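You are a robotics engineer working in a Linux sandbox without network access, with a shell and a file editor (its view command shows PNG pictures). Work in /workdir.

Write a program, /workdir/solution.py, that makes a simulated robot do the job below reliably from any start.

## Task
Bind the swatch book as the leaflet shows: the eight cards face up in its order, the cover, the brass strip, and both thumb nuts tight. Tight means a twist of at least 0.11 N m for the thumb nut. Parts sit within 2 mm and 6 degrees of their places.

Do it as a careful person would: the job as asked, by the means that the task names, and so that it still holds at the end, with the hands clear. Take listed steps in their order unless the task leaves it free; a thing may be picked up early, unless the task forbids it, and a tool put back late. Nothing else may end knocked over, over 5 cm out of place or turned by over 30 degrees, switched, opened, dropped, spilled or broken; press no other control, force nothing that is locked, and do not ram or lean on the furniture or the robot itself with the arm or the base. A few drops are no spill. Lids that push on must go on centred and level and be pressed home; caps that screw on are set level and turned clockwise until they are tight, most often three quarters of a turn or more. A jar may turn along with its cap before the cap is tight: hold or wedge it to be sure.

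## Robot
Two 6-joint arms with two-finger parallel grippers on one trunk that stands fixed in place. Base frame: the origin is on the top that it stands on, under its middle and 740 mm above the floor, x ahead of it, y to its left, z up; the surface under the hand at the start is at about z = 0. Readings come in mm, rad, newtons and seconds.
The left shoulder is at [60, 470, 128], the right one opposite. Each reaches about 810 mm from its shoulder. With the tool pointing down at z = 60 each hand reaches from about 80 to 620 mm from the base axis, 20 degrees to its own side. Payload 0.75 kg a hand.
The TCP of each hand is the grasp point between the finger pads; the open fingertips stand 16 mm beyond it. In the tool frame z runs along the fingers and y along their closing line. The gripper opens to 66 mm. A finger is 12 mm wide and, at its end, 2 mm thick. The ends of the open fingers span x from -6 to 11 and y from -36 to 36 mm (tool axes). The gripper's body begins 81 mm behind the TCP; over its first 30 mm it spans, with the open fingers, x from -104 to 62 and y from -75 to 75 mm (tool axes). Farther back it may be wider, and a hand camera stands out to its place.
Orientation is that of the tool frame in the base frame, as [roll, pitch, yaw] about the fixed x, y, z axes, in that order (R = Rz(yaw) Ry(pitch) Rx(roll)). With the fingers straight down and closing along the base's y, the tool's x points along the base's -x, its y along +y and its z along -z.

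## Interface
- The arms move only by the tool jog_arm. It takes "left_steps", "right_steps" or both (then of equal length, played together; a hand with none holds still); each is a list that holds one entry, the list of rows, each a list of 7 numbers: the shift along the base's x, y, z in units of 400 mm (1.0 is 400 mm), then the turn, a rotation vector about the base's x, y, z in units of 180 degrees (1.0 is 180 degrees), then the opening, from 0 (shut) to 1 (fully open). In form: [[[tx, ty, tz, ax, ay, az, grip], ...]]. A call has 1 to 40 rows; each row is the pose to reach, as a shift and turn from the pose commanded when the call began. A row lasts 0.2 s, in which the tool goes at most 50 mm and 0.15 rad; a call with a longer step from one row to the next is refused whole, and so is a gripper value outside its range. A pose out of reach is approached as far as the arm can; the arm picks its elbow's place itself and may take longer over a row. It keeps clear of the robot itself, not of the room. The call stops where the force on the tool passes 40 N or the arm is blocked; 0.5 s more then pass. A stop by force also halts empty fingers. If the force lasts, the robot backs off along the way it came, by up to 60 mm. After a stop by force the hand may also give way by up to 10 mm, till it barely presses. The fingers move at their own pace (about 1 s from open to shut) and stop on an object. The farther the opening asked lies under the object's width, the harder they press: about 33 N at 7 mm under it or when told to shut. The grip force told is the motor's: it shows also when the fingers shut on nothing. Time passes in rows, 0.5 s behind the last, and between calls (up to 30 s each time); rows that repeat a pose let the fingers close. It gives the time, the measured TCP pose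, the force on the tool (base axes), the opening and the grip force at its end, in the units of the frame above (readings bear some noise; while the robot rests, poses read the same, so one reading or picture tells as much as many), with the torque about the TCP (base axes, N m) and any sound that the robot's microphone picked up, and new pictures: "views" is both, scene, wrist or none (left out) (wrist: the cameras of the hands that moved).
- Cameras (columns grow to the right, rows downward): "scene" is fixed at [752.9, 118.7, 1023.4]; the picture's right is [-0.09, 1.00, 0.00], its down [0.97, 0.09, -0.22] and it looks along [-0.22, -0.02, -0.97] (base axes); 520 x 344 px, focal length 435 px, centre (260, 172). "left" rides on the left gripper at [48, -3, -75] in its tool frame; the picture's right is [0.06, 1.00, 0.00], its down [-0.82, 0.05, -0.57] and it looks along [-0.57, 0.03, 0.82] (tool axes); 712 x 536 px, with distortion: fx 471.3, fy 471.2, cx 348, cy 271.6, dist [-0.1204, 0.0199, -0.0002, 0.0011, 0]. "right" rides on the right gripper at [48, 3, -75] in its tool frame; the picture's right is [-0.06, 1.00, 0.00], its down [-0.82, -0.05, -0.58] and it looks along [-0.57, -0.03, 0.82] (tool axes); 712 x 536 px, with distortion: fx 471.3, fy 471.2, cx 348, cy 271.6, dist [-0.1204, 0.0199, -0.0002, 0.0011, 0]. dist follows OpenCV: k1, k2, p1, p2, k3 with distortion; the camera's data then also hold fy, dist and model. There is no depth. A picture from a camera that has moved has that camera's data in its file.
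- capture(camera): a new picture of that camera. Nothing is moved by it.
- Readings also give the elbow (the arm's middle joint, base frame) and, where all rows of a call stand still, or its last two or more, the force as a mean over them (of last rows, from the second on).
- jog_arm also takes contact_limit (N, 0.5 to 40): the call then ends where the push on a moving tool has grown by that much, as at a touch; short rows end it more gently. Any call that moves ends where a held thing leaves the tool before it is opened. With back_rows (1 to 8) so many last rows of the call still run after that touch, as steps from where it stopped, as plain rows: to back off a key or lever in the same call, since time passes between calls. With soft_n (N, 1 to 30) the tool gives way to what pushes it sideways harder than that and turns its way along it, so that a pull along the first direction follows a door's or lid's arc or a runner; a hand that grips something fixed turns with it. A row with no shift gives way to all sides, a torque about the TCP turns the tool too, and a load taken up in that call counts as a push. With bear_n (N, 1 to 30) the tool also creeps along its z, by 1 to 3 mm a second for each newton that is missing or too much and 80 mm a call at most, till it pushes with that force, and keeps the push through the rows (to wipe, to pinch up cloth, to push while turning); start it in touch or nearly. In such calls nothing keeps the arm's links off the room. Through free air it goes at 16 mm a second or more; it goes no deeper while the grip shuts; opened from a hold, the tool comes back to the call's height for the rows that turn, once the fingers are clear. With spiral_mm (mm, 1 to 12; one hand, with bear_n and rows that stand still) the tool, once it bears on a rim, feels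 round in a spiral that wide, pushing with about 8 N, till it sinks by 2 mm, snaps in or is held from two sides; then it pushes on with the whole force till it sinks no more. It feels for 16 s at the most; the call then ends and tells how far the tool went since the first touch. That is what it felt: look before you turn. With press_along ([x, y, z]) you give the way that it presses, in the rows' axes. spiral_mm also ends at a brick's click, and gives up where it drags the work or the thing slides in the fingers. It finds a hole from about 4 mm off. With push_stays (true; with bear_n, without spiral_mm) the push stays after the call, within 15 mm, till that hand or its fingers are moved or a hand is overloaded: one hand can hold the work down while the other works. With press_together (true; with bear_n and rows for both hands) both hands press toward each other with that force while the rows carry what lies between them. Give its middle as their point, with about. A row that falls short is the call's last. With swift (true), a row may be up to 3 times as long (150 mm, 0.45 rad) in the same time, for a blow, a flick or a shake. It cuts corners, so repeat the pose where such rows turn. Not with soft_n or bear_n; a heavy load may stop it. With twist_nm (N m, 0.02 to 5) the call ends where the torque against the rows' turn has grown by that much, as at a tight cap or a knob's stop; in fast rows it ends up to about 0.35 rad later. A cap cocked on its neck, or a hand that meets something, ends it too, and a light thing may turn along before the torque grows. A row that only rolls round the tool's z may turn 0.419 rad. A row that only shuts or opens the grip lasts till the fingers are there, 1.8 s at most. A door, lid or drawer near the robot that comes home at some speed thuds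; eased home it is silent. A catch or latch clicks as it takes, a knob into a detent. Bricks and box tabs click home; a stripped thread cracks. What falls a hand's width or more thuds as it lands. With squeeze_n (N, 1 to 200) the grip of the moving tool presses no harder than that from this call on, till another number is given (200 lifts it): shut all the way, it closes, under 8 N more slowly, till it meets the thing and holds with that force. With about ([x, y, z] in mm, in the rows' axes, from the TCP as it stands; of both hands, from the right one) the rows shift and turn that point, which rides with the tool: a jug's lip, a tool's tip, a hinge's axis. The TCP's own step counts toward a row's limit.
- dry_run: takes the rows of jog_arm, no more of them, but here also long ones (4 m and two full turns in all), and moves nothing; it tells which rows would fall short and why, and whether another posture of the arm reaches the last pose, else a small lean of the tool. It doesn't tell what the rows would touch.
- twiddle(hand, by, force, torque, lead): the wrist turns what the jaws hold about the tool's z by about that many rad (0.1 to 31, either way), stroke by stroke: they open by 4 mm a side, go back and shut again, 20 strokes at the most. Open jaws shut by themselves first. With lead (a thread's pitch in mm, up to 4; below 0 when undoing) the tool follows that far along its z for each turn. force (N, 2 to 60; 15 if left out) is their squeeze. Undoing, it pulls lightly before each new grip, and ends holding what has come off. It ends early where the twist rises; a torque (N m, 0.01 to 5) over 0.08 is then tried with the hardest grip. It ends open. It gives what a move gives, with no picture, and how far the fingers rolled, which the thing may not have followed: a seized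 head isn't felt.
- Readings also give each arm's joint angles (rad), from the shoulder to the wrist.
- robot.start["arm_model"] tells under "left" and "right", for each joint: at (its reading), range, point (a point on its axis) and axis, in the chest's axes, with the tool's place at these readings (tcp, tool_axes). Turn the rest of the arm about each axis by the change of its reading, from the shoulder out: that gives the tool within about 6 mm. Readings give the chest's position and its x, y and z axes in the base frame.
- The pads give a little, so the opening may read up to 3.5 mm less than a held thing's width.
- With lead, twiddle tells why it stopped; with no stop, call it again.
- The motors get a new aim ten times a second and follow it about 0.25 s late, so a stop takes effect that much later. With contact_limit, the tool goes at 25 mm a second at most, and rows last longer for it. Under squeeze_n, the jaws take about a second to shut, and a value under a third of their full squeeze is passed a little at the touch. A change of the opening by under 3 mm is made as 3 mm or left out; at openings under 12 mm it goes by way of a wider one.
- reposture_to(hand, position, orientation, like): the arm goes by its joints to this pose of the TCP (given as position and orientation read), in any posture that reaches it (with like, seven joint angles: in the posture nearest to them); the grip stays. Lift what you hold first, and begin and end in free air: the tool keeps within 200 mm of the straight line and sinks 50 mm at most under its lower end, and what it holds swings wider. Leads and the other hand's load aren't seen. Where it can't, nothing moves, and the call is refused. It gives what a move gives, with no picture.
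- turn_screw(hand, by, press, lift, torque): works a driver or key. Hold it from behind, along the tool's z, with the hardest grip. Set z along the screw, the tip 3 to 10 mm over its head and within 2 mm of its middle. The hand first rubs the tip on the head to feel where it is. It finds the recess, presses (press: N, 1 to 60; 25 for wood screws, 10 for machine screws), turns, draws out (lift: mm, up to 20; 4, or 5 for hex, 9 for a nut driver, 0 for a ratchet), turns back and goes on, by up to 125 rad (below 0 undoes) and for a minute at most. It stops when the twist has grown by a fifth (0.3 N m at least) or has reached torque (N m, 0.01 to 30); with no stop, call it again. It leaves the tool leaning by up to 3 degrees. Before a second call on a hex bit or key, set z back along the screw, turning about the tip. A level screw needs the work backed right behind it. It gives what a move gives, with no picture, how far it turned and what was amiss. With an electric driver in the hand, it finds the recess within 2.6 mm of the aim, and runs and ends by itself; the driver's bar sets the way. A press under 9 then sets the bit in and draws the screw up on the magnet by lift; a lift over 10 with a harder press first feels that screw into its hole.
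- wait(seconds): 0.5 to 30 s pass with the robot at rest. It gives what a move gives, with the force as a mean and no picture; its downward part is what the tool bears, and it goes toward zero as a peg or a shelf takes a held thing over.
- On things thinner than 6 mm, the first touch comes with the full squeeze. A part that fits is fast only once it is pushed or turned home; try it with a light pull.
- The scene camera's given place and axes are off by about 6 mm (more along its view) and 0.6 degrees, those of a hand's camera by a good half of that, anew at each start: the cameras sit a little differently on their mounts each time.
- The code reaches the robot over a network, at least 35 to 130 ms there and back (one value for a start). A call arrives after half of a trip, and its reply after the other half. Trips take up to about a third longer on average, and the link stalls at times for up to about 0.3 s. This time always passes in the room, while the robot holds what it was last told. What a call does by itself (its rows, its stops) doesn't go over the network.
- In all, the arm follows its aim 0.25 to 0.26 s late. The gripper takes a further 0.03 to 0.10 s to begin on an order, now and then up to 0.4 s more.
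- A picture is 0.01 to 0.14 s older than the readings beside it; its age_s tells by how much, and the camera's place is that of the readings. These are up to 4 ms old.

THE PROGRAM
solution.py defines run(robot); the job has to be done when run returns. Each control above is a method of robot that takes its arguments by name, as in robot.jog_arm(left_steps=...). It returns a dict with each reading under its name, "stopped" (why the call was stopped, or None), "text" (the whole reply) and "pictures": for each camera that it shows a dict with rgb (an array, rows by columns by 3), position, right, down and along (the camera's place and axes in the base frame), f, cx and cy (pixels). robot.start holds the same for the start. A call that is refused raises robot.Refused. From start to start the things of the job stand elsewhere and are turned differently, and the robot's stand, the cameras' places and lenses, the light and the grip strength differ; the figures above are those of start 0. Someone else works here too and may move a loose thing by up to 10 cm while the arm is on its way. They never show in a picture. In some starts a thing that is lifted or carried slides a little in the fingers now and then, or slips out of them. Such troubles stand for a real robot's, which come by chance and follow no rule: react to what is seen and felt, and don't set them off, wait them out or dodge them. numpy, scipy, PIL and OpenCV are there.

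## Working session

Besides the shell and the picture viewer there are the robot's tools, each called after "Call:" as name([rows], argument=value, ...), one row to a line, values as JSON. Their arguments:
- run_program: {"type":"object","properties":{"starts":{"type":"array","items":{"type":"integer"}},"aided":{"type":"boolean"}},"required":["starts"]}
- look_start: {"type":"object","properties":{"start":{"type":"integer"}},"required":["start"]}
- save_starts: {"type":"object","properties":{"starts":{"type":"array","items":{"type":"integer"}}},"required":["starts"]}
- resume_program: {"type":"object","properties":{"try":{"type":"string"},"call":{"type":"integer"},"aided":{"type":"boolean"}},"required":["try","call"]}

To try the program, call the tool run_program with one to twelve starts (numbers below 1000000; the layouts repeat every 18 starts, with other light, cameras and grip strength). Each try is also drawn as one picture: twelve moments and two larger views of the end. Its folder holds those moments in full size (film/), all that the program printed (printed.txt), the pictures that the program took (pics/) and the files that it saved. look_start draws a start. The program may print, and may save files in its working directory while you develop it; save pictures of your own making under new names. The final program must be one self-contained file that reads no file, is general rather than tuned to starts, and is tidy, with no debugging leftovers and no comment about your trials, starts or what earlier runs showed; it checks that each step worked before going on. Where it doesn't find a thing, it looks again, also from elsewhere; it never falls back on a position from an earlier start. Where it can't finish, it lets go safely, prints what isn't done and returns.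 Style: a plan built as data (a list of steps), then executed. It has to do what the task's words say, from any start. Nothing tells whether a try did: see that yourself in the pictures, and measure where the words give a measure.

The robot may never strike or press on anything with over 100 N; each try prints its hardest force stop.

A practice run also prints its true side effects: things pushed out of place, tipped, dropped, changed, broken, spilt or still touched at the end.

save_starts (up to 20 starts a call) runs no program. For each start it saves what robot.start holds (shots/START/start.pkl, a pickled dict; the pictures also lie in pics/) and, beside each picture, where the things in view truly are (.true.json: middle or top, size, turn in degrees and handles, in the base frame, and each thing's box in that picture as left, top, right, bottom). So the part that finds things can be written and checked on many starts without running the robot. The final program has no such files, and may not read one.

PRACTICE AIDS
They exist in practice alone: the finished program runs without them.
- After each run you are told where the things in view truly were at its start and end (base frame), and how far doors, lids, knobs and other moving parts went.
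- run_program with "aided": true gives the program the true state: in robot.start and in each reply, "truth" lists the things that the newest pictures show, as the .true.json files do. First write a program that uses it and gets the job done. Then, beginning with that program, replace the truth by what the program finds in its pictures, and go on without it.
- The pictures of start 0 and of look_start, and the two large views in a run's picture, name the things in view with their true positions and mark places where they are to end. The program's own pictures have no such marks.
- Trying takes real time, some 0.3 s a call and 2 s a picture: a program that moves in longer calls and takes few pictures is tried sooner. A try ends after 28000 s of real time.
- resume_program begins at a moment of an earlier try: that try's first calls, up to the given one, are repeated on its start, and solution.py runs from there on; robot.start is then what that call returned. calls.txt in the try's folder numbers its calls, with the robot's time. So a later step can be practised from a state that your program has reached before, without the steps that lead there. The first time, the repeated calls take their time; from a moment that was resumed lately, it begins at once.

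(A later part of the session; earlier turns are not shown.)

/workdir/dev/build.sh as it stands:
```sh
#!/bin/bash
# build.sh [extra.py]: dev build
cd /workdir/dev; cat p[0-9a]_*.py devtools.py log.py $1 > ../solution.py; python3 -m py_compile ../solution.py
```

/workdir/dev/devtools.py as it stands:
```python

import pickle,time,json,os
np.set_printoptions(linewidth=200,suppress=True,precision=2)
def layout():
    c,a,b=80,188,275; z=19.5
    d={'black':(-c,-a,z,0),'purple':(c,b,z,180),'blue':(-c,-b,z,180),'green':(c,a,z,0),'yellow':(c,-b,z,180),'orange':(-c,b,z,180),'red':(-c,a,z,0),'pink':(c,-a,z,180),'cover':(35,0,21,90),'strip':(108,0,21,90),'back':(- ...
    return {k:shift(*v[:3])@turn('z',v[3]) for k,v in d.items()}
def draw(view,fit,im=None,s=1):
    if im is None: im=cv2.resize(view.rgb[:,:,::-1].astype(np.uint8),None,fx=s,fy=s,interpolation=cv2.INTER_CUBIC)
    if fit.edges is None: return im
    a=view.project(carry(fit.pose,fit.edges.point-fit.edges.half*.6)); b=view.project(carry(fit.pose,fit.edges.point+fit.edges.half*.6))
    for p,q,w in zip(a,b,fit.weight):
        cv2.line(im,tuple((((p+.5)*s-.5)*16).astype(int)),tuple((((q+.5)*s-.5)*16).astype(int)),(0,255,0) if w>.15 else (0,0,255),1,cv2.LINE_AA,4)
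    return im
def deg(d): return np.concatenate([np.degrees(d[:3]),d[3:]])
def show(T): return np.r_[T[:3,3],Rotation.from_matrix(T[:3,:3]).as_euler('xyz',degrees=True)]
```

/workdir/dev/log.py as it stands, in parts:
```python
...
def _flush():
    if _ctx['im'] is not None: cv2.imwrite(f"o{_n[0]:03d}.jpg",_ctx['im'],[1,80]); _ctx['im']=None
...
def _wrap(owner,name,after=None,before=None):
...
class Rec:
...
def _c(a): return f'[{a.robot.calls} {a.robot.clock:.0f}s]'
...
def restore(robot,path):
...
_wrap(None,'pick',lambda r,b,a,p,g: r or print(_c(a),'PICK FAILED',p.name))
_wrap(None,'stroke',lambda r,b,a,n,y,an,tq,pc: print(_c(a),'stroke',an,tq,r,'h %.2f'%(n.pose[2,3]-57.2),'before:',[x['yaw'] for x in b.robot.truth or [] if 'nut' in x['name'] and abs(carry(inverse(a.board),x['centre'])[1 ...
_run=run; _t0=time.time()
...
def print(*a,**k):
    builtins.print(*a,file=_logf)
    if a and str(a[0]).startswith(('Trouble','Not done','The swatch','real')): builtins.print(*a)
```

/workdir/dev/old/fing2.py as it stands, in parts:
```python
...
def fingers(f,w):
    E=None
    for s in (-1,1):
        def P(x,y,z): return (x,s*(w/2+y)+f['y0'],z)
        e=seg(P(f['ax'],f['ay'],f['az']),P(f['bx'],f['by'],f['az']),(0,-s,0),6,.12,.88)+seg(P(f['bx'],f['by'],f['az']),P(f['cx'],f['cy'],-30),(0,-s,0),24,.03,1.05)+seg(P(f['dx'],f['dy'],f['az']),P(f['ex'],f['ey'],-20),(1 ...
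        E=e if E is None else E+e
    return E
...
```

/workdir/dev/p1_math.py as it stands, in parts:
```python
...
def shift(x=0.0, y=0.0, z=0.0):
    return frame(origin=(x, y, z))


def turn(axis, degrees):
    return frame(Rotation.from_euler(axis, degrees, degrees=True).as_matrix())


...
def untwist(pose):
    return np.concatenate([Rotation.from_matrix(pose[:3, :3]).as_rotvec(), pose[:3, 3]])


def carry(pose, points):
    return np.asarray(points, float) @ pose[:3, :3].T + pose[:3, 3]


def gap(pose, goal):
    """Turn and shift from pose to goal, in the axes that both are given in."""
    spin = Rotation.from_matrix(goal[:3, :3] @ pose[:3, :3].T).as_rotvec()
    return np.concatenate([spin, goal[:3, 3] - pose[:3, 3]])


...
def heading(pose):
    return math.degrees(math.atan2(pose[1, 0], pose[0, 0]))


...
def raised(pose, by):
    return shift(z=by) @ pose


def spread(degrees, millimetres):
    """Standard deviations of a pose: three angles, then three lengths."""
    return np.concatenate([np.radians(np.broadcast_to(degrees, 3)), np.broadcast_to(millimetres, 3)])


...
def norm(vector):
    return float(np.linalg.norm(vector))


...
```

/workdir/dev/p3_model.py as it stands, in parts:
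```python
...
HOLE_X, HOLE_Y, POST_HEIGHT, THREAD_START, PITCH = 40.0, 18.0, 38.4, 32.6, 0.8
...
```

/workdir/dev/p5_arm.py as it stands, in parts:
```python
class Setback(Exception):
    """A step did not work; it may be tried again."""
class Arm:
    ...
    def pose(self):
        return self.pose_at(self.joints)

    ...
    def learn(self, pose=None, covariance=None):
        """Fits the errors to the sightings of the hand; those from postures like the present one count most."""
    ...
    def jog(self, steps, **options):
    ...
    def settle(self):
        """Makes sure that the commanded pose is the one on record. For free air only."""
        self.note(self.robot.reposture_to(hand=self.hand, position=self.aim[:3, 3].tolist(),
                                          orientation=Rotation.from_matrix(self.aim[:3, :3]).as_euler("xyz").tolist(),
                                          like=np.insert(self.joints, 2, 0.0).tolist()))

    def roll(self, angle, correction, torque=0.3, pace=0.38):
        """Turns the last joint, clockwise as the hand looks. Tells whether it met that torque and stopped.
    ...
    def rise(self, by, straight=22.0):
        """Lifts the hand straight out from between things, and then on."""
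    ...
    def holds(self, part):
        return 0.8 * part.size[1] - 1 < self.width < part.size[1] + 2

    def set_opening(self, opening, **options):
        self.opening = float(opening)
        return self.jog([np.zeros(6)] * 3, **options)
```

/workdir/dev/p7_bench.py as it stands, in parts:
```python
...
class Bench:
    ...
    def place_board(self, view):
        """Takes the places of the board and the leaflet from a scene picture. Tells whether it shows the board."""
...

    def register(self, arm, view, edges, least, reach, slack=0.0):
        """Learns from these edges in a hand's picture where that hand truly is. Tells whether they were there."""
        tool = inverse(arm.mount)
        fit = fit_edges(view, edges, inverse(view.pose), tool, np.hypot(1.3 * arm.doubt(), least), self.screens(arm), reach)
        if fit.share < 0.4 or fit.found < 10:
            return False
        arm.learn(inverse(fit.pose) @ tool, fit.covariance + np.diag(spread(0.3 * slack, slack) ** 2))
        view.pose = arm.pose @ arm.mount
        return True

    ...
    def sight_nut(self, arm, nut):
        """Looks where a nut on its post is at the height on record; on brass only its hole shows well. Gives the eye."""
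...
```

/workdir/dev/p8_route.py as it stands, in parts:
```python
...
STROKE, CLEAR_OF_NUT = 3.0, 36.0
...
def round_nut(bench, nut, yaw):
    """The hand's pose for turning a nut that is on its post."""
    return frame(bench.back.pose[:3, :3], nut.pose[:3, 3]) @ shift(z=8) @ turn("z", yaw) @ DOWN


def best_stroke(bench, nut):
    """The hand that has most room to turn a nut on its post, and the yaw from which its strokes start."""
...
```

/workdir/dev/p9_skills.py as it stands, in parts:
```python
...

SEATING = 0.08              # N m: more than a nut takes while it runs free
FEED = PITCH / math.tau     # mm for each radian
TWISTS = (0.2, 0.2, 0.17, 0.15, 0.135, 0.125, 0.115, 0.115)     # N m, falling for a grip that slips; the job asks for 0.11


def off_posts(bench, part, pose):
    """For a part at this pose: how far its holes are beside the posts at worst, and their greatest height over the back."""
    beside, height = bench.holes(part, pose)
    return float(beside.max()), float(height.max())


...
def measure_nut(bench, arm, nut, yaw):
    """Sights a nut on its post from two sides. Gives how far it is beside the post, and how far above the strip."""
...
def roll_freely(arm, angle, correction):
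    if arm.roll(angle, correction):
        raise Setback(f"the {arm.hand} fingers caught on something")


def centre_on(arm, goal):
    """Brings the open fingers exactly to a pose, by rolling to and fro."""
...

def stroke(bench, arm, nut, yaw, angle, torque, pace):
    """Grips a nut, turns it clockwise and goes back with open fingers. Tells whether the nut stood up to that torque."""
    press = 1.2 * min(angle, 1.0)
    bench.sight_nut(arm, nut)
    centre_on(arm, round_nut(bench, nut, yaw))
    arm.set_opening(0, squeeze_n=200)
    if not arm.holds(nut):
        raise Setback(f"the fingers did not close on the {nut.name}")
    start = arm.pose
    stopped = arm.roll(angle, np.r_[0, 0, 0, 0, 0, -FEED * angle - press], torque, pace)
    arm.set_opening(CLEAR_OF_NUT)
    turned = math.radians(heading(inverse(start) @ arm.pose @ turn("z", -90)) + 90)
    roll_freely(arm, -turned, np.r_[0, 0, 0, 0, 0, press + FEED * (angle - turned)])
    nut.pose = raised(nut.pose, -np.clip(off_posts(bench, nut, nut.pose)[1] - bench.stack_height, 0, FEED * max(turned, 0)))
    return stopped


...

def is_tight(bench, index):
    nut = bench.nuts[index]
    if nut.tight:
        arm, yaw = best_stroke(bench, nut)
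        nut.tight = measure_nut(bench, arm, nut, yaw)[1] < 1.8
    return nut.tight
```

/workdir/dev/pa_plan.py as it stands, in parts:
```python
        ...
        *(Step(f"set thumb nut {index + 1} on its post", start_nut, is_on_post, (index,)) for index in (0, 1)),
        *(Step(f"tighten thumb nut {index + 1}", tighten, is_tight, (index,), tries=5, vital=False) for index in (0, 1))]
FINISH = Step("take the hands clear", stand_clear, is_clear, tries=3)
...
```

```bash
cd /workdir/runs/045_start28; grep -E "stroke|TEXT|RESULT|END|Trouble|arm was" log.txt | cut -c1-150
```

```text
[1081 1800s] stroke 3.0 0.08 True h 1.00 before: [-137.0]
[1088 1810s] stroke 0.7 0.2 False h 0.92 before: [-144.0]
Trouble with 'tighten thumb nut 1': the first thumb nut is not on its post
[1128 1881s] stroke 3.0 0.08 True h 0.93 before: [-144.0]
[1139 1897s] stroke 0.7 0.2 False h 0.84 before: [-144.0]
[1148 1911s] stroke 0.7 0.2 False h 0.75 before: [-144.0]
[1159 1927s] stroke 0.7 0.17 False h 0.66 before: [-145.0]
[1164 1934s] stroke 0.7 0.15 False h 0.58 before: [-145.0]
[1173 1947s] stroke 0.7 0.135 False h 0.49 before: [-146.0]
[1182 1961s] stroke 0.7 0.125 False h 0.40 before: [-147.0]
[1187 1968s] stroke 0.7 0.115 False h 0.32 before: [-147.0]
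[1196 1981s] stroke 0.7 0.115 False h 0.23 before: [-147.0]
Trouble with 'tighten thumb nut 1': it does not pass its check
[1232 2048s] stroke 3.0 0.08 True h 0.82 before: [-147.0]
[1241 2062s] stroke 0.7 0.2 False h 0.74 before: [-148.0]
[1250 2075s] stroke 0.7 0.2 False h 0.65 before: [-147.0]
[1261 2092s] stroke 0.7 0.17 False h 0.56 before: [-147.0]
[1268 2102s] stroke 0.7 0.15 False h 0.47 before: [-147.0]
[1273 2109s] stroke 0.7 0.135 False h 0.39 before: [-148.0]
[1279 2116s] stroke 0.7 0.125 True h 0.35 before: [-148.0]
[1284 2123s] stroke 0.7 0.115 False h 0.26 before: [-148.0]
[1295 2139s] stroke 0.7 0.115 False h 0.17 before: [-149.0]
Trouble with 'tighten thumb nut 1': it does not pass its check
[1333 2210s] stroke 3.0 0.08 True h 0.52 before: [-148.0]
[1344 2226s] stroke 0.7 0.2 False h 0.43 before: [-149.0]
[1355 2243s] stroke 0.7 0.2 False h 0.34 before: [-150.0]
[1360 2250s] stroke 0.7 0.17 False h 0.25 before: [-150.0]
[1365 2257s] stroke 0.7 0.15 False h 0.17 before: [-150.0]
[1370 2264s] stroke 0.7 0.135 False h 0.08 before: [-150.0]
[1379 2278s] stroke 0.7 0.125 False h -0.00 before: [-151.0]
[1384 2285s] stroke 0.7 0.115 False h -0.00 before: [-151.0]
[1391 2295s] stroke 0.7 0.115 False h -0.00 before: [-151.0]
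Trouble with 'tighten thumb nut 1': it does not pass its check
[1427 2362s] stroke 3.0 0.08 True h 0.80 before: [-152.0]
[1436 2375s] stroke 0.7 0.2 False h 0.71 before: [-151.0]
[1441 2382s] stroke 0.7 0.2 False h 0.62 before: [-152.0]
[1452 2399s] stroke 0.7 0.17 False h 0.53 before: [-152.0]
[1457 2406s] stroke 0.7 0.15 False h 0.45 before: [-152.0]
[1462 2414s] stroke 0.7 0.135 False h 0.36 before: [-153.0]
[1467 2421s] stroke 0.7 0.125 False h 0.27 before: [-153.0]
[1472 2427s] stroke 0.7 0.115 False h 0.18 before: [-153.0]
[1477 2434s] stroke 0.7 0.115 False h 0.10 before: [-153.0]
Trouble with 'tighten thumb nut 1': it does not pass its check
RESULT False
[1501 2480s] stroke 3.0 0.08 True h 1.20 before: [98.0]
[1508 2490s] stroke 0.7 0.2 False h 1.11 before: [89.0]
[1517 2503s] stroke 0.7 0.2 False h 1.02 before: [88.0]
[1524 2514s] stroke 0.7 0.17 False h 0.94 before: [87.0]
[1531 2524s] stroke 0.7 0.15 False h 0.85 before: [87.0]
[1539 2534s] stroke 0.7 0.135 True h 0.80 before: [87.0]
[1546 2544s] stroke 0.7 0.125 False h 0.71 before: [86.0]
[1551 2551s] stroke 0.7 0.115 False h 0.63 before: [86.0]
[1556 2558s] stroke 0.7 0.115 False h 0.54 before: [85.0]
Trouble with 'tighten thumb nut 2': it does not pass its check
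[1590 2621s] stroke 3.0 0.08 True h 0.33 before: [85.0]
[1599 2634s] stroke 0.7 0.2 False h 0.24 before: [84.0]
[1604 2641s] stroke 0.7 0.2 False h 0.15 before: [84.0]
[1613 2654s] stroke 0.7 0.17 False h 0.07 before: [84.0]
[1618 2661s] stroke 0.7 0.15 False h -0.00 before: [83.0]
[1623 2667s] stroke 0.7 0.135 False h -0.00 before: [83.0]
[1628 2674s] stroke 0.7 0.125 False h -0.00 before: [83.0]
[1633 2681s] stroke 0.7 0.115 False h -0.00 before: [82.0]
[1642 2694s] stroke 0.7 0.115 False h -0.00 before: [82.0]
Trouble with 'tighten thumb nut 2': it does not pass its check
[1676 2757s] stroke 3.0 0.08 True h 0.34 before: [81.0]
[1687 2773s] stroke 0.7 0.2 False h 0.25 before: [81.0]
[1692 2780s] stroke 0.7 0.2 False h 0.17 before: [81.0]
[1701 2793s] stroke 0.7 0.17 False h 0.08 before: [80.0]
[1706 2800s] stroke 0.7 0.15 False h -0.00 before: [81.0]
[1715 2813s] stroke 0.7 0.135 False h -0.00 before: [80.0]
[1720 2820s] stroke 0.7 0.125 False h -0.00 before: [80.0]
[1726 2828s] stroke 0.7 0.115 True h -0.00 before: [79.0]
[1732 2835s] stroke 0.7 0.115 True h -0.00 before: [79.0]
RESULT True
RESULT True
END [79.0, -154.0]
[1867 3062s] stroke 3.0 0.08 True h 0.59 before: [-141.0]
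[1878 3079s] stroke 0.7 0.2 False h 0.50 before: [-147.0]
[1887 3092s] stroke 0.7 0.2 False h 0.42 before: [-149.0]
[1895 3103s] stroke 0.7 0.17 True h 0.36 before: [-150.0]
[1904 3116s] stroke 0.7 0.15 False h 0.28 before: [-150.0]
[1911 3127s] stroke 0.7 0.135 False h 0.19 before: [-151.0]
[1920 3140s] stroke 0.7 0.125 False h 0.10 before: [-151.0]
[1925 3148s] stroke 0.7 0.115 False h 0.02 before: [-151.0]
[1930 3154s] stroke 0.7 0.115 False h -0.00 before: [-152.0]
Trouble with 'tighten thumb nut 1': it does not pass its check
[1968 3227s] stroke 3.0 0.08 True h 0.62 before: [-151.0]
[1977 3241s] stroke 0.7 0.2 False h 0.53 before: [-152.0]
[1988 3257s] stroke 0.7 0.2 False h 0.44 before: [-152.0]
[1995 3267s] stroke 0.7 0.17 False h 0.36 before: [-153.0]
[2000 3274s] stroke 0.7 0.15 False h 0.27 before: [-153.0]
[2007 3286s] stroke 0.7 0.135 False h 0.18 before: [-153.0]
[2012 3293s] stroke 0.7 0.125 False h 0.09 before: [-153.0]
[2017 3300s] stroke 0.7 0.115 False h 0.01 before: [-154.0]
[2022 3307s] stroke 0.7 0.115 False h -0.00 before: [-154.0]
Trouble with 'tighten thumb nut 1': it does not pass its check
[2062 3381s] stroke 3.0 0.08 True h 0.55 before: [-153.0]
[2077 3404s] stroke 0.7 0.2 False h 0.47 before: [-155.0]
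[2084 3414s] stroke 0.7 0.2 False h 0.38 before: [-154.0]
[2089 3420s] stroke 0.7 0.17 False h 0.29 before: [-155.0]
[2098 3433s] stroke 0.7 0.15 False h 0.21 before: [-155.0]
[2105 3443s] stroke 0.7 0.135 False h 0.12 before: [-155.0]
[2110 3450s] stroke 0.7 0.125 False h 0.03 before: [-155.0]
[2119 3463s] stroke 0.7 0.115 False h -0.00 before: [-155.0]
[2124 3470s] stroke 0.7 0.115 False h -0.00 before: [-156.0]
Trouble with 'tighten thumb nut 1': it does not pass its check
[2160 3537s] stroke 3.0 0.08 True h 0.70 before: [-155.0]
[2165 3544s] stroke 0.7 0.2 False h 0.62 before: [-156.0]
[2174 3558s] stroke 0.7 0.2 False h 0.53 before: [-156.0]
[2179 3564s] stroke 0.7 0.17 False h 0.44 before: [-156.0]
[2184 3571s] stroke 0.7 0.15 False h 0.35 before: [-157.0]
[2193 3584s] stroke 0.7 0.135 False h 0.27 before: [-157.0]
[2200 3594s] stroke 0.7 0.125 False h 0.18 before: [-157.0]
[2207 3605s] stroke 0.7 0.115 False h 0.09 before: [-157.0]
[2214 3615s] stroke 0.7 0.115 False h 0.01 before: [-157.0]
Trouble with 'tighten thumb nut 1': it does not pass its check
[2252 3685s] stroke 3.0 0.08 True h 0.72 before: [-157.0]
[2261 3698s] stroke 0.7 0.2 False h 0.63 before: [-158.0]
[2270 3711s] stroke 0.7 0.2 False h 0.54 before: [-158.0]
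[2277 3721s] stroke 0.7 0.17 False h 0.46 before: [-158.0]
[2282 3728s] stroke 0.7 0.15 False h 0.37 before: [-158.0]
[2287 3735s] stroke 0.7 0.135 False h 0.28 before: [-158.0]
[2292 3742s] stroke 0.7 0.125 False h 0.20 before: [-159.0]
[2301 3754s] stroke 0.7 0.115 False h 0.11 before: [-159.0]
[2306 3761s] stroke 0.7 0.115 False h 0.02 before: [-159.0]
Trouble with 'tighten thumb nut 1': it does not pass its check
RESULT False
[2330 3802s] stroke 3.0 0.08 True h 0.15 before: [83.0]
[2341 3818s] stroke 0.7 0.2 False h 0.06 before: [83.0]
[2346 3826s] stroke 0.7 0.2 False h -0.00 before: [82.0]
[2351 3832s] stroke 0.7 0.17 False h -0.00 before: [82.0]
[2356 3839s] stroke 0.7 0.15 False h -0.00 before: [81.0]
[2361 3846s] stroke 0.7 0.135 False h -0.00 before: [81.0]
[2368 3856s] stroke 0.7 0.125 False h -0.00 before: [81.0]
[2374 3863s] stroke 0.7 0.115 True h -0.00 before: [81.0]
[2379 3869s] stroke 0.7 0.115 False h -0.00 before: [80.0]
Trouble with 'tighten thumb nut 2': it does not pass its check
[2413 3931s] stroke 3.0 0.08 True h 0.39 before: [80.0]
[2422 3944s] stroke 0.7 0.2 False h 0.30 before: [79.0]
[2435 3963s] stroke 0.7 0.2 False h 0.22 before: [79.0]
[2444 3976s] stroke 0.7 0.17 False h 0.13 before: [79.0]
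[2449 3983s] stroke 0.7 0.15 False h 0.04 before: [78.0]
[2458 3996s] stroke 0.7 0.135 False h -0.00 before: [78.0]
[2464 4003s] stroke 0.7 0.125 True h -0.00 before: [78.0]
[2469 4010s] stroke 0.7 0.115 False h -0.00 before: [78.0]
[2476 4019s] stroke 0.7 0.115 False h -0.00 before: [77.0]
Trouble with 'tighten thumb nut 2': it does not pass its check
[2510 4081s] stroke 3.0 0.08 True h 0.65 before: [77.0]
[2519 4094s] stroke 0.7 0.2 False h 0.56 before: [77.0]
[2524 4100s] stroke 0.7 0.2 False h 0.48 before: [76.0]
[2533 4114s] stroke 0.7 0.17 False h 0.39 before: [77.0]
[2542 4126s] stroke 0.7 0.15 False h 0.30 before: [76.0]
[2547 4133s] stroke 0.7 0.135 False h 0.22 before: [76.0]
[2552 4139s] stroke 0.7 0.125 False h 0.13 before: [75.0]
[2557 4146s] stroke 0.7 0.115 False h 0.04 before: [75.0]
[2562 4152s] stroke 0.7 0.115 False h -0.00 before: [75.0]
Trouble with 'tighten thumb nut 2': it does not pass its check
[2598 4216s] stroke 3.0 0.08 True h 0.71 before: [75.0]
[2607 4229s] stroke 0.7 0.2 False h 0.63 before: [75.0]
[2612 4235s] stroke 0.7 0.2 False h 0.54 before: [74.0]
[2621 4249s] stroke 0.7 0.17 False h 0.45 before: [75.0]
[2630 4261s] stroke 0.7 0.15 False h 0.37 before: [74.0]
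[2635 4267s] stroke 0.7 0.135 False h 0.28 before: [74.0]
[2640 4274s] stroke 0.7 0.125 False h 0.19 before: [74.0]
[2645 4280s] stroke 0.7 0.115 False h 0.11 before: [73.0]
[2650 4287s] stroke 0.7 0.115 False h 0.02 before: [73.0]
Trouble with 'tighten thumb nut 2': it does not pass its check
[2682 4344s] stroke 3.0 0.08 True h 0.65 before: [73.0]
[2693 4360s] stroke 0.7 0.2 False h 0.56 before: [73.0]
[2698 4366s] stroke 0.7 0.2 False h 0.48 before: [72.0]
[2707 4379s] stroke 0.7 0.17 False h 0.39 before: [73.0]
[2714 4389s] stroke 0.7 0.15 False h 0.30 before: [73.0]
[2721 4398s] stroke 0.7 0.135 False h 0.22 before: [72.0]
[2728 4408s] stroke 0.7 0.125 False h 0.13 before: [72.0]
[2737 4421s] stroke 0.7 0.115 False h 0.04 before: [72.0]
[2744 4431s] stroke 0.7 0.115 False h -0.00 before: [71.0]
Trouble with 'tighten thumb nut 2': it does not pass its check
RESULT False
RESULT True
END [71.0, -159.0]
```

```bash
cd /workdir/dev; cat > probe7.py <<'E'

def run(robot):
    b=restore(Rec(robot),'/workdir/runs/039_start28/cp992.pkl'); R=b.robot
    for nut,variants in ((b.nuts[1],[(0,0),(0,1.5),(3,0),(3,1.5),(0,-1.5)]),(b.nuts[0],[(0,0),(3,0),(3,1.5),(3,-1.5),(0,2.6)])):
        arm,yaw=best_stroke(b,nut); measure_nut(b,arm,nut,yaw); arm.settle(); arm.set_opening(CLEAR_OF_NUT)
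        centre_on(arm,raised(round_nut(b,nut,yaw),11))
        def ang():
            b.sight_nut(arm,nut)
            return [x['yaw'] for x in R.truth if 'nut' in x['name'] and abs(carry(inverse(arm.board),x['centre'])[1]-nut.pose[1,3])<20]
        print('P start',ang(),off_posts(b,nut,nut.pose)[1]-b.stack_height)
        nut.pose=raised(nut.pose,b.stack_height-off_posts(b,nut,nut.pose)[1]); ang()
        for deeper,bias in variants:
          for k in range(3):
           try:
            goal=raised(round_nut(b,nut,yaw),-deeper)@shift(-bias); centre_on(arm,goal); centre_on(arm,goal)
            lead=0.18*k
            if lead: roll_freely(arm,lead+0.15,np.zeros(6)); roll_freely(arm,-0.15,np.zeros(6))
            arm.set_opening(0,squeeze_n=200); start=arm.pose; j=arm.joints[5]; at=carry(inverse(start),nut.pose[:3,3]); w0=arm.width
            ts=[]
            for i in range(4):
                g=gap(arm.aim,arm.aim@turn('z',10)); ts.append(arm.jog([g])[arm.hand+'_wrist_torque'][2])
            d=untwist(inverse(start)@arm.pose)[3:]
            arm.set_opening(CLEAR_OF_NUT); roll_freely(arm,-(j-arm.joints[5])-lead,np.zeros(6))
            print('P',f'deeper {deeper} bias {bias}: nut at',at,'moved',d,'w',w0,'tz',np.array(ts),'->',ang())
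           except Setback as e: print('P',e); arm.set_opening(CLEAR_OF_NUT)
        arm.rise(22)
    _flush()
E
./build.sh probe7.py
```

```text
(no output)
```

Call:
resume_program(try="039_start28", call=992, aided=true)

```text
start 28: the program crashed; ended at 1887 s after 197 calls; force stops 0; side effects: none; picture: runs/046_start28/film.png
truly, at the start (base frame, mm): black swatch card middle [380.0, -88.0, 18.0], turned 0.0 degrees; purple swatch card middle [540.0, 375.0, 18.0], turned 180.0 degrees; blue swatch card middle [380.0, -175.0, 18.0], turned 180.0 degrees; green swatch card middle [540.0, 288.0, 18.0], turned 0.0 degrees; yellow swatch card middle [540.0, -175.0, 18.0], turned 180.0 degrees; orange swatch card middle [380.0, 375.0, 18.0], turned 180.0 degrees; red swatch card middle [380.0, 288.0, 18.0], turned 0.0 degrees; pink swatch card middle [540.0, -88.0, 18.0], turned 180.0 degrees; swatch book cover middle [495.0, 100.0, 19.0], turned 90.0 degrees; brass strip middle [568.0, 100.0, 19.0], turned 90.0 degrees; thumb nut middle [577.0, -1.0, 16.0], turned 166.0 degrees; thumb nut middle [440.0, 209.0, 16.0], turned -100.0 degrees; swatch book leaflet middle [189.0, 94.0, 133.0], turned 90.0 degrees; swatch book back middle [385.0, 100.0, 32.0], turned 90.0 degrees; swatch work board middle [460.0, 100.0, 9.0], turned 90.0 degrees
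truly, at the end (base frame, mm): yellow swatch card middle [396.0, 92.0, 28.0], turned 91.0 degrees; swatch book cover middle [396.0, 92.0, 39.0], turned 91.0 degrees; brass strip middle [379.0, 91.0, 43.0], turned 91.0 degrees; thumb nut middle [377.0, 131.0, 51.0], turned 81.0 degrees; thumb nut middle [378.0, 51.0, 51.0], turned -141.0 degrees; swatch book back middle [396.0, 92.0, 32.0], turned 91.0 degrees; swatch work board middle [470.0, 93.0, 9.0], turned 91.0 degrees; swatch book leaflet middle [189.0, 94.0, 133.0], turned 90.0 degrees
Traceback (most recent call last):
  File "solution.py", line 2103, in run
    arm,yaw=best_stroke(b,nut); measure_nut(b,arm,nut,yaw); arm.settle(); arm.set_opening(CLEAR_OF_NUT)
                                ~~~~~~~~~~~^^^^^^^^^^^^^^^
  File "solution.py", line 2020, in w
    r=f(*a,**k)
  File "solution.py", line 1821, in measure_nut
    eye = bench.sight_nut(arm, nut)
  File "solution.py", line 1318, in sight_nut
    raise Setback(f"the {nut.name} is not on its post")
<run_path>.Setback: the first thumb nut is not on its post
```

```bash
cd /workdir/runs/046_start28; grep -E "^P |TEXT" log.txt | cut -c3-170
```

```text
start [93.0] 0.8535629123394806
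deeper 0 bias 0: nut at [0.64 0.02 7.54] moved [-0.01  0.48  0.12] w 18.9 tz [0.19 0.23 0.17 0.2 ] -> [89.0]
deeper 0 bias 0: nut at [ 0.91 -0.09  7.1 ] moved [ 0.57 -0.61 -0.09] w 18.6 tz [0.25 0.24 0.09 0.35] -> [88.0]
deeper 0 bias 0: nut at [ 0.08 -0.07  8.04] moved [ 1.99  1.15 -0.33] w 18.6 tz [0.18 0.15 0.38 0.3 ] -> [87.0]
deeper 0 bias 1.5: nut at [ 1.37 -0.64  9.43] moved [-0.2  -1.75  0.03] w 18.9 tz [0.18 0.21 0.24 0.15] -> [86.0]
deeper 0 bias 1.5: nut at [ 2.35 -0.34  9.4 ] moved [ 1.17 -1.11 -0.08] w 18.6 tz [0.24 0.27 0.16 0.25] -> [86.0]
deeper 0 bias 1.5: nut at [2.87 0.05 8.27] moved [ 1.47 -1.51 -0.29] w 18.6 tz [0.26 0.12 0.23 0.2 ] -> [85.0]
deeper 3 bias 0: nut at [ 0.51 -0.27  5.89] moved [ 0.72 -0.63  0.01] w 18.9 tz [0.2  0.25 0.23 0.19] -> [85.0]
deeper 3 bias 0: nut at [0.84 0.   5.79] moved [ 0.92 -0.13 -0.  ] w 18.6 tz [0.26 0.26 0.18 0.3 ] -> [84.0]
deeper 3 bias 0: nut at [0.23 0.04 5.29] moved [ 0.22 -0.38 -0.08] w 18.6 tz [0.21 0.19 0.31 0.25] -> [84.0]
deeper 3 bias 1.5: nut at [0.88 0.97 5.07] moved [ 0.38 -0.23  0.03] w 18.9 tz [0.15 0.23 0.27 0.17] -> [83.0]
deeper 3 bias 1.5: nut at [1.91 0.21 4.77] moved [ 1.75 -0.7  -0.39] w 18.6 tz [0.26 0.3  0.19 0.29] -> [83.0]
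deeper 3 bias 1.5: nut at [0.34 0.14 4.58] moved [ 0.16 -0.92  0.01] w 18.6 tz [0.27 0.16 0.3  0.27] -> [83.0]
deeper 0 bias -1.5: nut at [-1.4   1.06  7.6 ] moved [ 2.5   2.5  -0.43] w 18.9 tz [0.06 0.26 0.21 0.24] -> [83.0]
the second thumb nut is not on its post
the left arm was stopped: stopped in row 1 (left hand): the held thing left the tool; the commanded pose is now the measured one
```

```bash
cd /workdir/dev; python3 - <<'E'
def sub(f,a,b):
    s=open(f).read(); assert s.count(a)==1,(f,a,s.count(a)); open(f,'w').write(s.replace(a,b))
s=open('p9_skills.py').read()
i,j=s.index('SEATING = 0.08'),s.index('def off_posts')
s=s[:i]+'''FEED = PITCH / math.tau     # mm for each radian
SEATING = 0.08              # N m: more than a nut takes while it runs free
PROOF, PLENTY = 0.13, 0.2   # N m: the job asks for 0.11, and the readings are coarse


'''+s[j:]
i,j=s.index('def stroke('),s.index('def is_tight')
s=s[:i]+'''def grip_nut(bench, arm, nut, yaw, deeper=0.0):
    bench.sight_nut(arm, nut)
    centre_on(arm, raised(round_nut(bench, nut, yaw), -deeper))
    arm.set_opening(0, squeeze_n=200)
    if not arm.holds(nut):
        raise Setback(f"the fingers did not close on the {nut.name}")


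def stroke(bench, arm, nut, yaw):
    """Turns a nut clockwise, gently near its seat, and goes back with open fingers. Tells whether it has seated."""
    grip_nut(bench, arm, nut, yaw)
    start, height, press = arm.pose, off_posts(bench, nut, nut.pose)[1] - bench.stack_height, 1.2
    torque, pace = (SEATING, 0.1) if height < 1.5 else (PROOF, 0.3)
    seated = arm.roll(STROKE, np.r_[0, 0, 0, 0, 0, -FEED * STROKE - press], torque, pace)
    arm.set_opening(CLEAR_OF_NUT)
    turned = math.radians(heading(inverse(start) @ arm.pose @ turn("z", -90)) + 90)
    roll_freely(arm, -turned, np.r_[0, 0, 0, 0, 0, press + FEED * (STROKE - turned)])
    nut.pose = raised(nut.pose, -np.clip(height, 0, FEED * max(turned, 0)))
    return seated


def wrench(arm, limit=math.inf):
    """Rolls the hand clockwise in short quick steps, since pads creep in slow ones, and goes back with open fingers.

    Gives the torque that it met, as the mean of the two highest readings.
    """
    torques, step = [], 10
    while len(torques) < 4 and max(torques, default=0.0) < limit:
        reply = arm.jog([gap(arm.aim, arm.aim @ turn("z", step))])
        torques.append(-np.dot(reply[f"{arm.hand}_wrist_torque"], arm.aim[:3, 2]))
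    arm.set_opening(CLEAR_OF_NUT)
    roll_freely(arm, -math.radians(step * len(torques)), np.zeros(6))
    return float(np.mean(sorted(torques)[-2:]))


def tighten(bench, index):
    """Runs a nut down till it meets the strip. Then it has to stand up twice to more than the twist asked."""
    nut, twists = bench.nuts[index], []
    arm, yaw = best_stroke(bench, nut)
    _, height = measure_nut(bench, arm, nut, yaw)
    arm.settle()
    arm.set_opening(CLEAR_OF_NUT)
    centre_on(arm, raised(round_nut(bench, nut, yaw), 11))
    for _ in range(math.ceil(max(height, 0) / (FEED * STROKE)) + 6):
        if stroke(bench, arm, nut, yaw):
            break
    friction = wrench(arm)
    while not nut.tight and len(twists) < 6 and min(twists[:2], default=PROOF) > SEATING / 2:
        grip_nut(bench, arm, nut, yaw, deeper=2.5)
        twists.append(wrench(arm, friction + PLENTY) - friction)
        nut.tight = sum(twist > PROOF for twist in twists) >= 2
    arm.rise(22)


'''+s[j:]
open('p9_skills.py','w').write(s)
sub('pa_plan.py','tries=5, vital=False','tries=4, vital=False')
s=open('log.py').read()
i=s.index("_wrap(None,'stroke'"); j=s.index('\n',i)
s=s[:i]+'''_wrap(None,'stroke',lambda r,b,a,n,y: print(_c(a),'stroke',r,'h %.2f'%(n.pose[2,3]-57.2)))
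_wrap(None,'grip_nut',lambda r,b,a,n,y,deeper=0: deeper and print(_c(a),'wrench grip at',[x['yaw'] for x in b.robot.truth or [] if 'nut' in x['name'] and abs(carry(inverse(a.board),x['centre'])[1]-n.pose[1,3])<20]))
_wrap(None,'wrench',lambda r,a,l=0: print(_c(a),'wrench %.3f'%r))'''+s[j:]
open('log.py','w').write(s)
E
./build.sh; cd /workdir/runs/045_start28; n=$(grep -n "not on its post" log.txt | head -1 | cut -d: -f1); sed -n "$((n-8)),$((n))p" log.txt | cut -c1-130; cd ../046_start28; grep -n -B4 "not on its post" log.txt | cut -c1-130; tail -4 log.txt | cut -c1-130
```

```text
  o14 register r24 164 0.80 d [-0.09 -0.08  0.12 -0.32 -0.06 -0.03]
  o14 sight_nut r36 16 1.00 d [-0.  -0.  -0.   0.7 -0.4  0. ]
     miss [ -1.27   0.97  -4.54  -1.72 -10.98]
[1084 1804s] centre [-0.24  0.21 -0.18  0.78 -1.45]
[1085 1805s] grip 18.6 23.0
[1088 1810s] stroke 0.7 0.2 False h 0.92 before: [-144.0]
  o15 register r24 142 0.76 d [ 0.07  0.   -0.17 -1.45 -4.27  0.  ]
  o15 sight_nut r36 4 0.25 d [-0.   -0.    0.   -0.46 -2.01  0.  ]
Trouble with 'tighten thumb nut 1': the first thumb nut is not on its post
112-[1160 1848s] centre [ 0.12  0.04  1.16  0.38 -0.5 ]
113-[1163 1852s] grip 18.6 22.7
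114-  o18 register r24 139 0.93 d [ 0.05 -0.05  0.06 -2.56 -4.62  0.11]
115-  o18 sight_nut r36 5 0.31 d [ 0.    0.   -0.   -0.43 -2.93  0.  ]
116:P the second thumb nut is not on its post
  o19 register r24 10 0.10 d [-0.58 -0.23  0.44 -2.24  2.7  -1.51]
  o19 register r80 155 0.86 d [ 0.58 -0.51 -0.43  4.21 13.08 -0.48]
  o19 register r12 0 0.00 d [-0.  0. -0.  0.  0.  0.]
  o19 sight_nut r36 2 0.12 d [ 0.    0.   -0.   -0.72 -1.47 -0.  ]
```

```bash
cd /workdir/dev; python3 - <<'E'
def sub(f,a,b):
    s=open(f).read(); assert s.count(a)==1,(f,a,s.count(a)); open(f,'w').write(s.replace(a,b))
sub('p7_bench.py','''        arm.learn(inverse(fit.pose) @ tool, fit.covariance + np.diag(spread(0.3 * slack, slack) ** 2))
''','''        before, seen, noise = arm.pose, inverse(fit.pose) @ tool, fit.covariance + np.diag(spread(0.3 * slack, slack) ** 2)
        arm.learn(seen, noise)
        if fit.share > 0.72 and fit.found > 60 and norm(gap(arm.pose, seen)[3:5]) > 1.8 + slack:
            arm.sightings.pop()
            self.slide(gap(seen, before)[3:5])
            arm.learn(seen, noise)
''')
sub('p7_bench.py','''    def register(self, arm''','''    def slide(self, by):
        """The board is light. Where a clear sight of it does not square with the earlier ones, it has been dragged."""
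        for arm in self.arms:
            arm.place_board(arm.board @ shift(*by))

    def register(self, arm''')
open('log.py','a').write("_wrap(Bench,'slide',lambda r,b,by: print('SLID',by))\n")
E
./build.sh
```

```text
(no output)
```

Call:
run_program(starts=[20,22,27,29], aided=true)

```text
start 20: the program ran to its end; ended at 1882 s after 1107 calls; force stops 0; side effects: none; picture: runs/047_start20/film.png
truly, at the start (base frame, mm): black swatch card middle [380.0, -138.0, 18.0], turned 0.0 degrees; purple swatch card middle [540.0, 325.0, 18.0], turned -180.0 degrees; blue swatch card middle [380.0, -225.0, 18.0], turned -180.0 degrees; green swatch card middle [540.0, 238.0, 18.0], turned 0.0 degrees; yellow swatch card middle [540.0, -225.0, 18.0], turned -180.0 degrees; orange swatch card middle [380.0, 325.0, 18.0], turned -180.0 degrees; red swatch card middle [380.0, 238.0, 18.0], turned 0.0 degrees; pink swatch card middle [540.0, -138.0, 18.0], turned -180.0 degrees; swatch book cover middle [495.0, 50.0, 19.0], turned 90.0 degrees; brass strip middle [568.0, 50.0, 19.0], turned 90.0 degrees; thumb nut middle [312.0, 105.0, 16.0], turned -103.0 degrees; thumb nut middle [369.0, 173.0, 16.0], turned 21.0 degrees; swatch book leaflet middle [171.0, 25.0, 133.0], turned 89.0 degrees; swatch book back middle [385.0, 50.0, 32.0], turned 90.0 degrees; swatch work board middle [460.0, 50.0, 9.0], turned 90.0 degrees
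truly, at the end (base frame, mm): black swatch card middle [385.0, 50.0, 18.0], turned 89.0 degrees; purple swatch card middle [385.0, 49.0, 21.0], turned 89.0 degrees; blue swatch card middle [385.0, 49.0, 23.0], turned 89.0 degrees; green swatch card middle [385.0, 48.0, 26.0], turned 90.0 degrees; yellow swatch card middle [386.0, 48.0, 28.0], turned 89.0 degrees; orange swatch card middle [386.0, 49.0, 31.0], turned 89.0 degrees; red swatch card middle [386.0, 49.0, 33.0], turned 89.0 degrees; pink swatch card middle [385.0, 50.0, 36.0], turned 90.0 degrees; swatch book cover middle [385.0, 50.0, 39.0], turned 90.0 degrees; brass strip middle [368.0, 49.0, 43.0], turned 89.0 degrees; thumb nut middle [368.0, 89.0, 51.0], turned -110.0 degrees; thumb nut middle [367.0, 9.0, 51.0], turned -4.0 degrees
Trouble with 'put the strip on the posts': the left arm was stopped: stopped in row 6 (left hand): the held thing left the tool; the commanded pose is now the measured one
Trouble with 'put the strip on the posts': the left arm was stopped: stopped in row 10 (left hand): the held thing left the tool; the commanded pose is now the measured one
The swatch book is bound.
real 3135.0452387332916 cpu 67.569169196

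start 22: the program ran to its end; ended at 1916 s after 1171 calls; force stops 0; side effects: none; picture: runs/047_start22/film.png
truly, at the start (base frame, mm): black swatch card middle [380.0, -88.0, 18.0], turned 0.0 degrees; purple swatch card middle [540.0, 375.0, 18.0], turned 180.0 degrees; blue swatch card middle [380.0, -175.0, 18.0], turned 180.0 degrees; green swatch card middle [540.0, 288.0, 18.0], turned 0.0 degrees; yellow swatch card middle [540.0, -175.0, 18.0], turned 180.0 degrees; orange swatch card middle [380.0, 375.0, 18.0], turned 180.0 degrees; red swatch card middle [380.0, 288.0, 18.0], turned 0.0 degrees; pink swatch card middle [540.0, -88.0, 18.0], turned 180.0 degrees; swatch book cover middle [495.0, 100.0, 19.0], turned 90.0 degrees; brass strip middle [568.0, 100.0, 19.0], turned 90.0 degrees; thumb nut middle [317.0, 165.0, 16.0], turned 87.0 degrees; thumb nut middle [603.0, 53.0, 16.0], turned -126.0 degrees; swatch book leaflet middle [179.0, 83.0, 133.0], turned 88.0 degrees; swatch book back middle [385.0, 100.0, 32.0], turned 90.0 degrees; swatch work board middle [460.0, 100.0, 9.0], turned 90.0 degrees
truly, at the end (base frame, mm): black swatch card middle [385.0, 100.0, 18.0], turned 89.0 degrees; purple swatch card middle [384.0, 101.0, 21.0], turned 90.0 degrees; blue swatch card middle [385.0, 100.0, 23.0], turned 90.0 degrees; green swatch card middle [384.0, 100.0, 26.0], turned 90.0 degrees; yellow swatch card middle [385.0, 100.0, 28.0], turned 89.0 degrees; orange swatch card middle [385.0, 100.0, 31.0], turned 89.0 degrees; red swatch card middle [384.0, 101.0, 33.0], turned 89.0 degrees; pink swatch card middle [385.0, 99.0, 36.0], turned 90.0 degrees; swatch book cover middle [386.0, 99.0, 39.0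], turned 90.0 degrees; brass strip middle [367.0, 100.0, 43.0], turned 90.0 degrees; thumb nut middle [367.0, 140.0, 51.0], turned 70.0 degrees; thumb nut middle [367.0, 60.0, 51.0], turned 88.0 degrees; swatch book back middle [385.0, 100.0, 32.0], turned 90.0 degrees; swatch work board middle [460.0, 100.0, 9.0], turned 90.0 degrees; swatch book leaflet middle [179.0, 83.0, 133.0], turned 88.0 degrees
Trouble with 'put the strip on the posts': the left arm was stopped: stopped in row 13 (left hand): the held thing left the tool; the commanded pose is now the measured one
The swatch book is bound.
real 3253.849403858185 cpu 71.341918236

start 27: the program ran to its end; ended at 1890 s after 1109 calls; force stops 0; side effects: none; picture: runs/047_start27/film.png
truly, at the start (base frame, mm): black swatch card middle [380.0, -88.0, 18.0], turned 0.0 degrees; purple swatch card middle [540.0, 375.0, 18.0], turned 180.0 degrees; blue swatch card middle [380.0, -175.0, 18.0], turned 180.0 degrees; green swatch card middle [540.0, 288.0, 18.0], turned 0.0 degrees; yellow swatch card middle [540.0, -175.0, 18.0], turned 180.0 degrees; orange swatch card middle [380.0, 375.0, 18.0], turned 180.0 degrees; red swatch card middle [380.0, 288.0, 18.0], turned 0.0 degrees; pink swatch card middle [540.0, -88.0, 18.0], turned 180.0 degrees; swatch book cover middle [495.0, 100.0, 19.0], turned 90.0 degrees; brass strip middle [568.0, 100.0, 19.0], turned 90.0 degrees; thumb nut middle [614.0, 172.0, 16.0], turned -96.0 degrees; thumb nut middle [366.0, 215.0, 16.0], turned 123.0 degrees; swatch book leaflet middle [181.0, 157.0, 133.0], turned 93.0 degrees; swatch book back middle [385.0, 100.0, 32.0], turned 90.0 degrees; swatch work board middle [460.0, 100.0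, 9.0], turned 90.0 degrees
truly, at the end (base frame, mm): black swatch card middle [386.0, 97.0, 18.0], turned 89.0 degrees; purple swatch card middle [386.0, 98.0, 21.0], turned 89.0 degrees; blue swatch card middle [387.0, 97.0, 23.0], turned 89.0 degrees; green swatch card middle [386.0, 98.0, 26.0], turned 89.0 degrees; yellow swatch card middle [386.0, 97.0, 28.0], turned 89.0 degrees; orange swatch card middle [387.0, 98.0, 31.0], turned 89.0 degrees; red swatch card middle [387.0, 97.0, 33.0], turned 89.0 degrees; pink swatch card middle [386.0, 97.0, 36.0], turned 89.0 degrees; swatch book cover middle [386.0, 98.0, 39.0], turned 89.0 degrees; brass strip middle [369.0, 97.0, 43.0], turned 89.0 degrees; thumb nut middle [369.0, 138.0, 51.0], turned 76.0 degrees; thumb nut middle [368.0, 58.0, 51.0], turned -12.0 degrees; swatch book leaflet middle [181.0, 157.0, 133.0], turned 93.0 degrees; swatch book back middle [386.0, 98.0, 32.0], turned 89.0 degrees; swatch work board middle [461.0, 98.0, 9.0], turned 90.0 degrees
Trouble with 'tighten thumb nut 2': it does not pass its check
The swatch book is bound.
real 3261.7764871120453 cpu 75.033971533

start 29: the program ran to its end; ended at 1668 s after 942 calls; force stops 0; side effects: none; picture: runs/047_start29/film.png
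truly, at the start (base frame, mm): black swatch card middle [380.0, -88.0, 18.0], turned 0.0 degrees; purple swatch card middle [540.0, 375.0, 18.0], turned 180.0 degrees; blue swatch card middle [380.0, -175.0, 18.0], turned 180.0 degrees; green swatch card middle [540.0, 288.0, 18.0], turned 0.0 degrees; yellow swatch card middle [540.0, -175.0, 18.0], turned 180.0 degrees; orange swatch card middle [380.0, 375.0, 18.0], turned 180.0 degrees; red swatch card middle [380.0, 288.0, 18.0], turned 0.0 degrees; pink swatch card middle [540.0, -88.0, 18.0], turned 180.0 degrees; swatch book cover middle [495.0, 100.0, 19.0], turned 90.0 degrees; brass strip middle [568.0, 100.0, 19.0], turned 90.0 degrees; thumb nut middle [318.0, 8.0, 16.0], turned -60.0 degrees; thumb nut middle [325.0, 66.0, 16.0], turned -93.0 degrees; swatch book leaflet middle [179.0, 112.0, 133.0], turned 90.0 degrees; swatch book back middle [385.0, 100.0, 32.0], turned 90.0 degrees; swatch work board middle [460.0, 100.0, 9.0], turned 90.0 degrees
truly, at the end (base frame, mm): purple swatch card middle [387.0, 98.0, 21.0], turned 90.0 degrees; blue swatch card middle [386.0, 99.0, 23.0], turned 90.0 degrees; green swatch card middle [386.0, 98.0, 26.0], turned 90.0 degrees; yellow swatch card middle [387.0, 98.0, 28.0], turned 90.0 degrees; orange swatch card middle [386.0, 99.0, 31.0], turned 90.0 degrees; red swatch card middle [386.0, 98.0, 33.0], turned 90.0 degrees; pink swatch card middle [386.0, 99.0, 36.0], turned 90.0 degrees; swatch book cover middle [386.0, 99.0, 39.0], turned 90.0 degrees; brass strip middle [369.0, 99.0, 43.0], turned 90.0 degrees; thumb nut middle [368.0, 59.0, 51.0], turned -25.0 degrees; thumb nut middle [368.0, 139.0, 51.0], turned -147.0 degrees; swatch book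 back middle [386.0, 99.0, 32.0], turned 90.0 degrees; swatch work board middle [461.0, 100.0, 9.0], turned 90.0 degrees; swatch book leaflet middle [179.0, 112.0, 133.0], turned 90.0 degrees
The swatch book is bound.
real 2705.1922600269318 cpu 59.732545226
```

```bash
cd /workdir/runs; for d in 047_*; do echo $d; grep -E "Trouble|PICK FAILED|NO LEG|poked|SLID|wrench|stroke True|TEXT" $d/log.txt | sed 's/^\[[0-9]* [0-9]*s\] //; s/wrench grip at/@/; s/wrench //' | cut -c1-90 | tr '\n' ';'; echo; done
```

```text
047_start20
Trouble with 'put the strip on the posts': the left arm was stopped: stopped in row 6 (lef;Trouble with 'put the strip on the posts': the left arm was stopped: stopped in row 10 (le;stroke True h 0.78;0.135;@ [8.0];0.329;@ [-3.0];0.275;stroke True h 0.41;0.142;@ [-105.0];0.302;@ [-107.0];0.304;
047_start22
Trouble with 'put the strip on the posts': the left arm was stopped: stopped in row 13 (le;stroke True h 0.76;0.119;@ [104.0];0.286;@ [92.0];0.246;@ [90.0];0.225;@ [91.0];0.236;@ [90.0];0.259;stroke True h 0.63;0.102;@ [74.0];0.297;@ [72.0];0.327;
047_start27
stroke True h 0.80;0.125;@ [8.0];0.291;@ [-8.0];0.308;stroke True h 0.68;0.155;@ [101.0];0.262;@ [81.0];0.261;@ [80.0];0.267;@ [79.0];0.272;@ [78.0];0.267;@ [78.0];0.277;Trouble with 'tighten thumb nut 2': it does not pass its check;stroke True h 0.22;0.117;@ [77.0];0.279;@ [77.0];0.262;
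047_start29
stroke True h 0.56;0.138;@ [-9.0];0.347;@ [-16.0];0.397;stroke True h 0.81;0.174;@ [-117.0];0.398;@ [-140.0];0.417;
```

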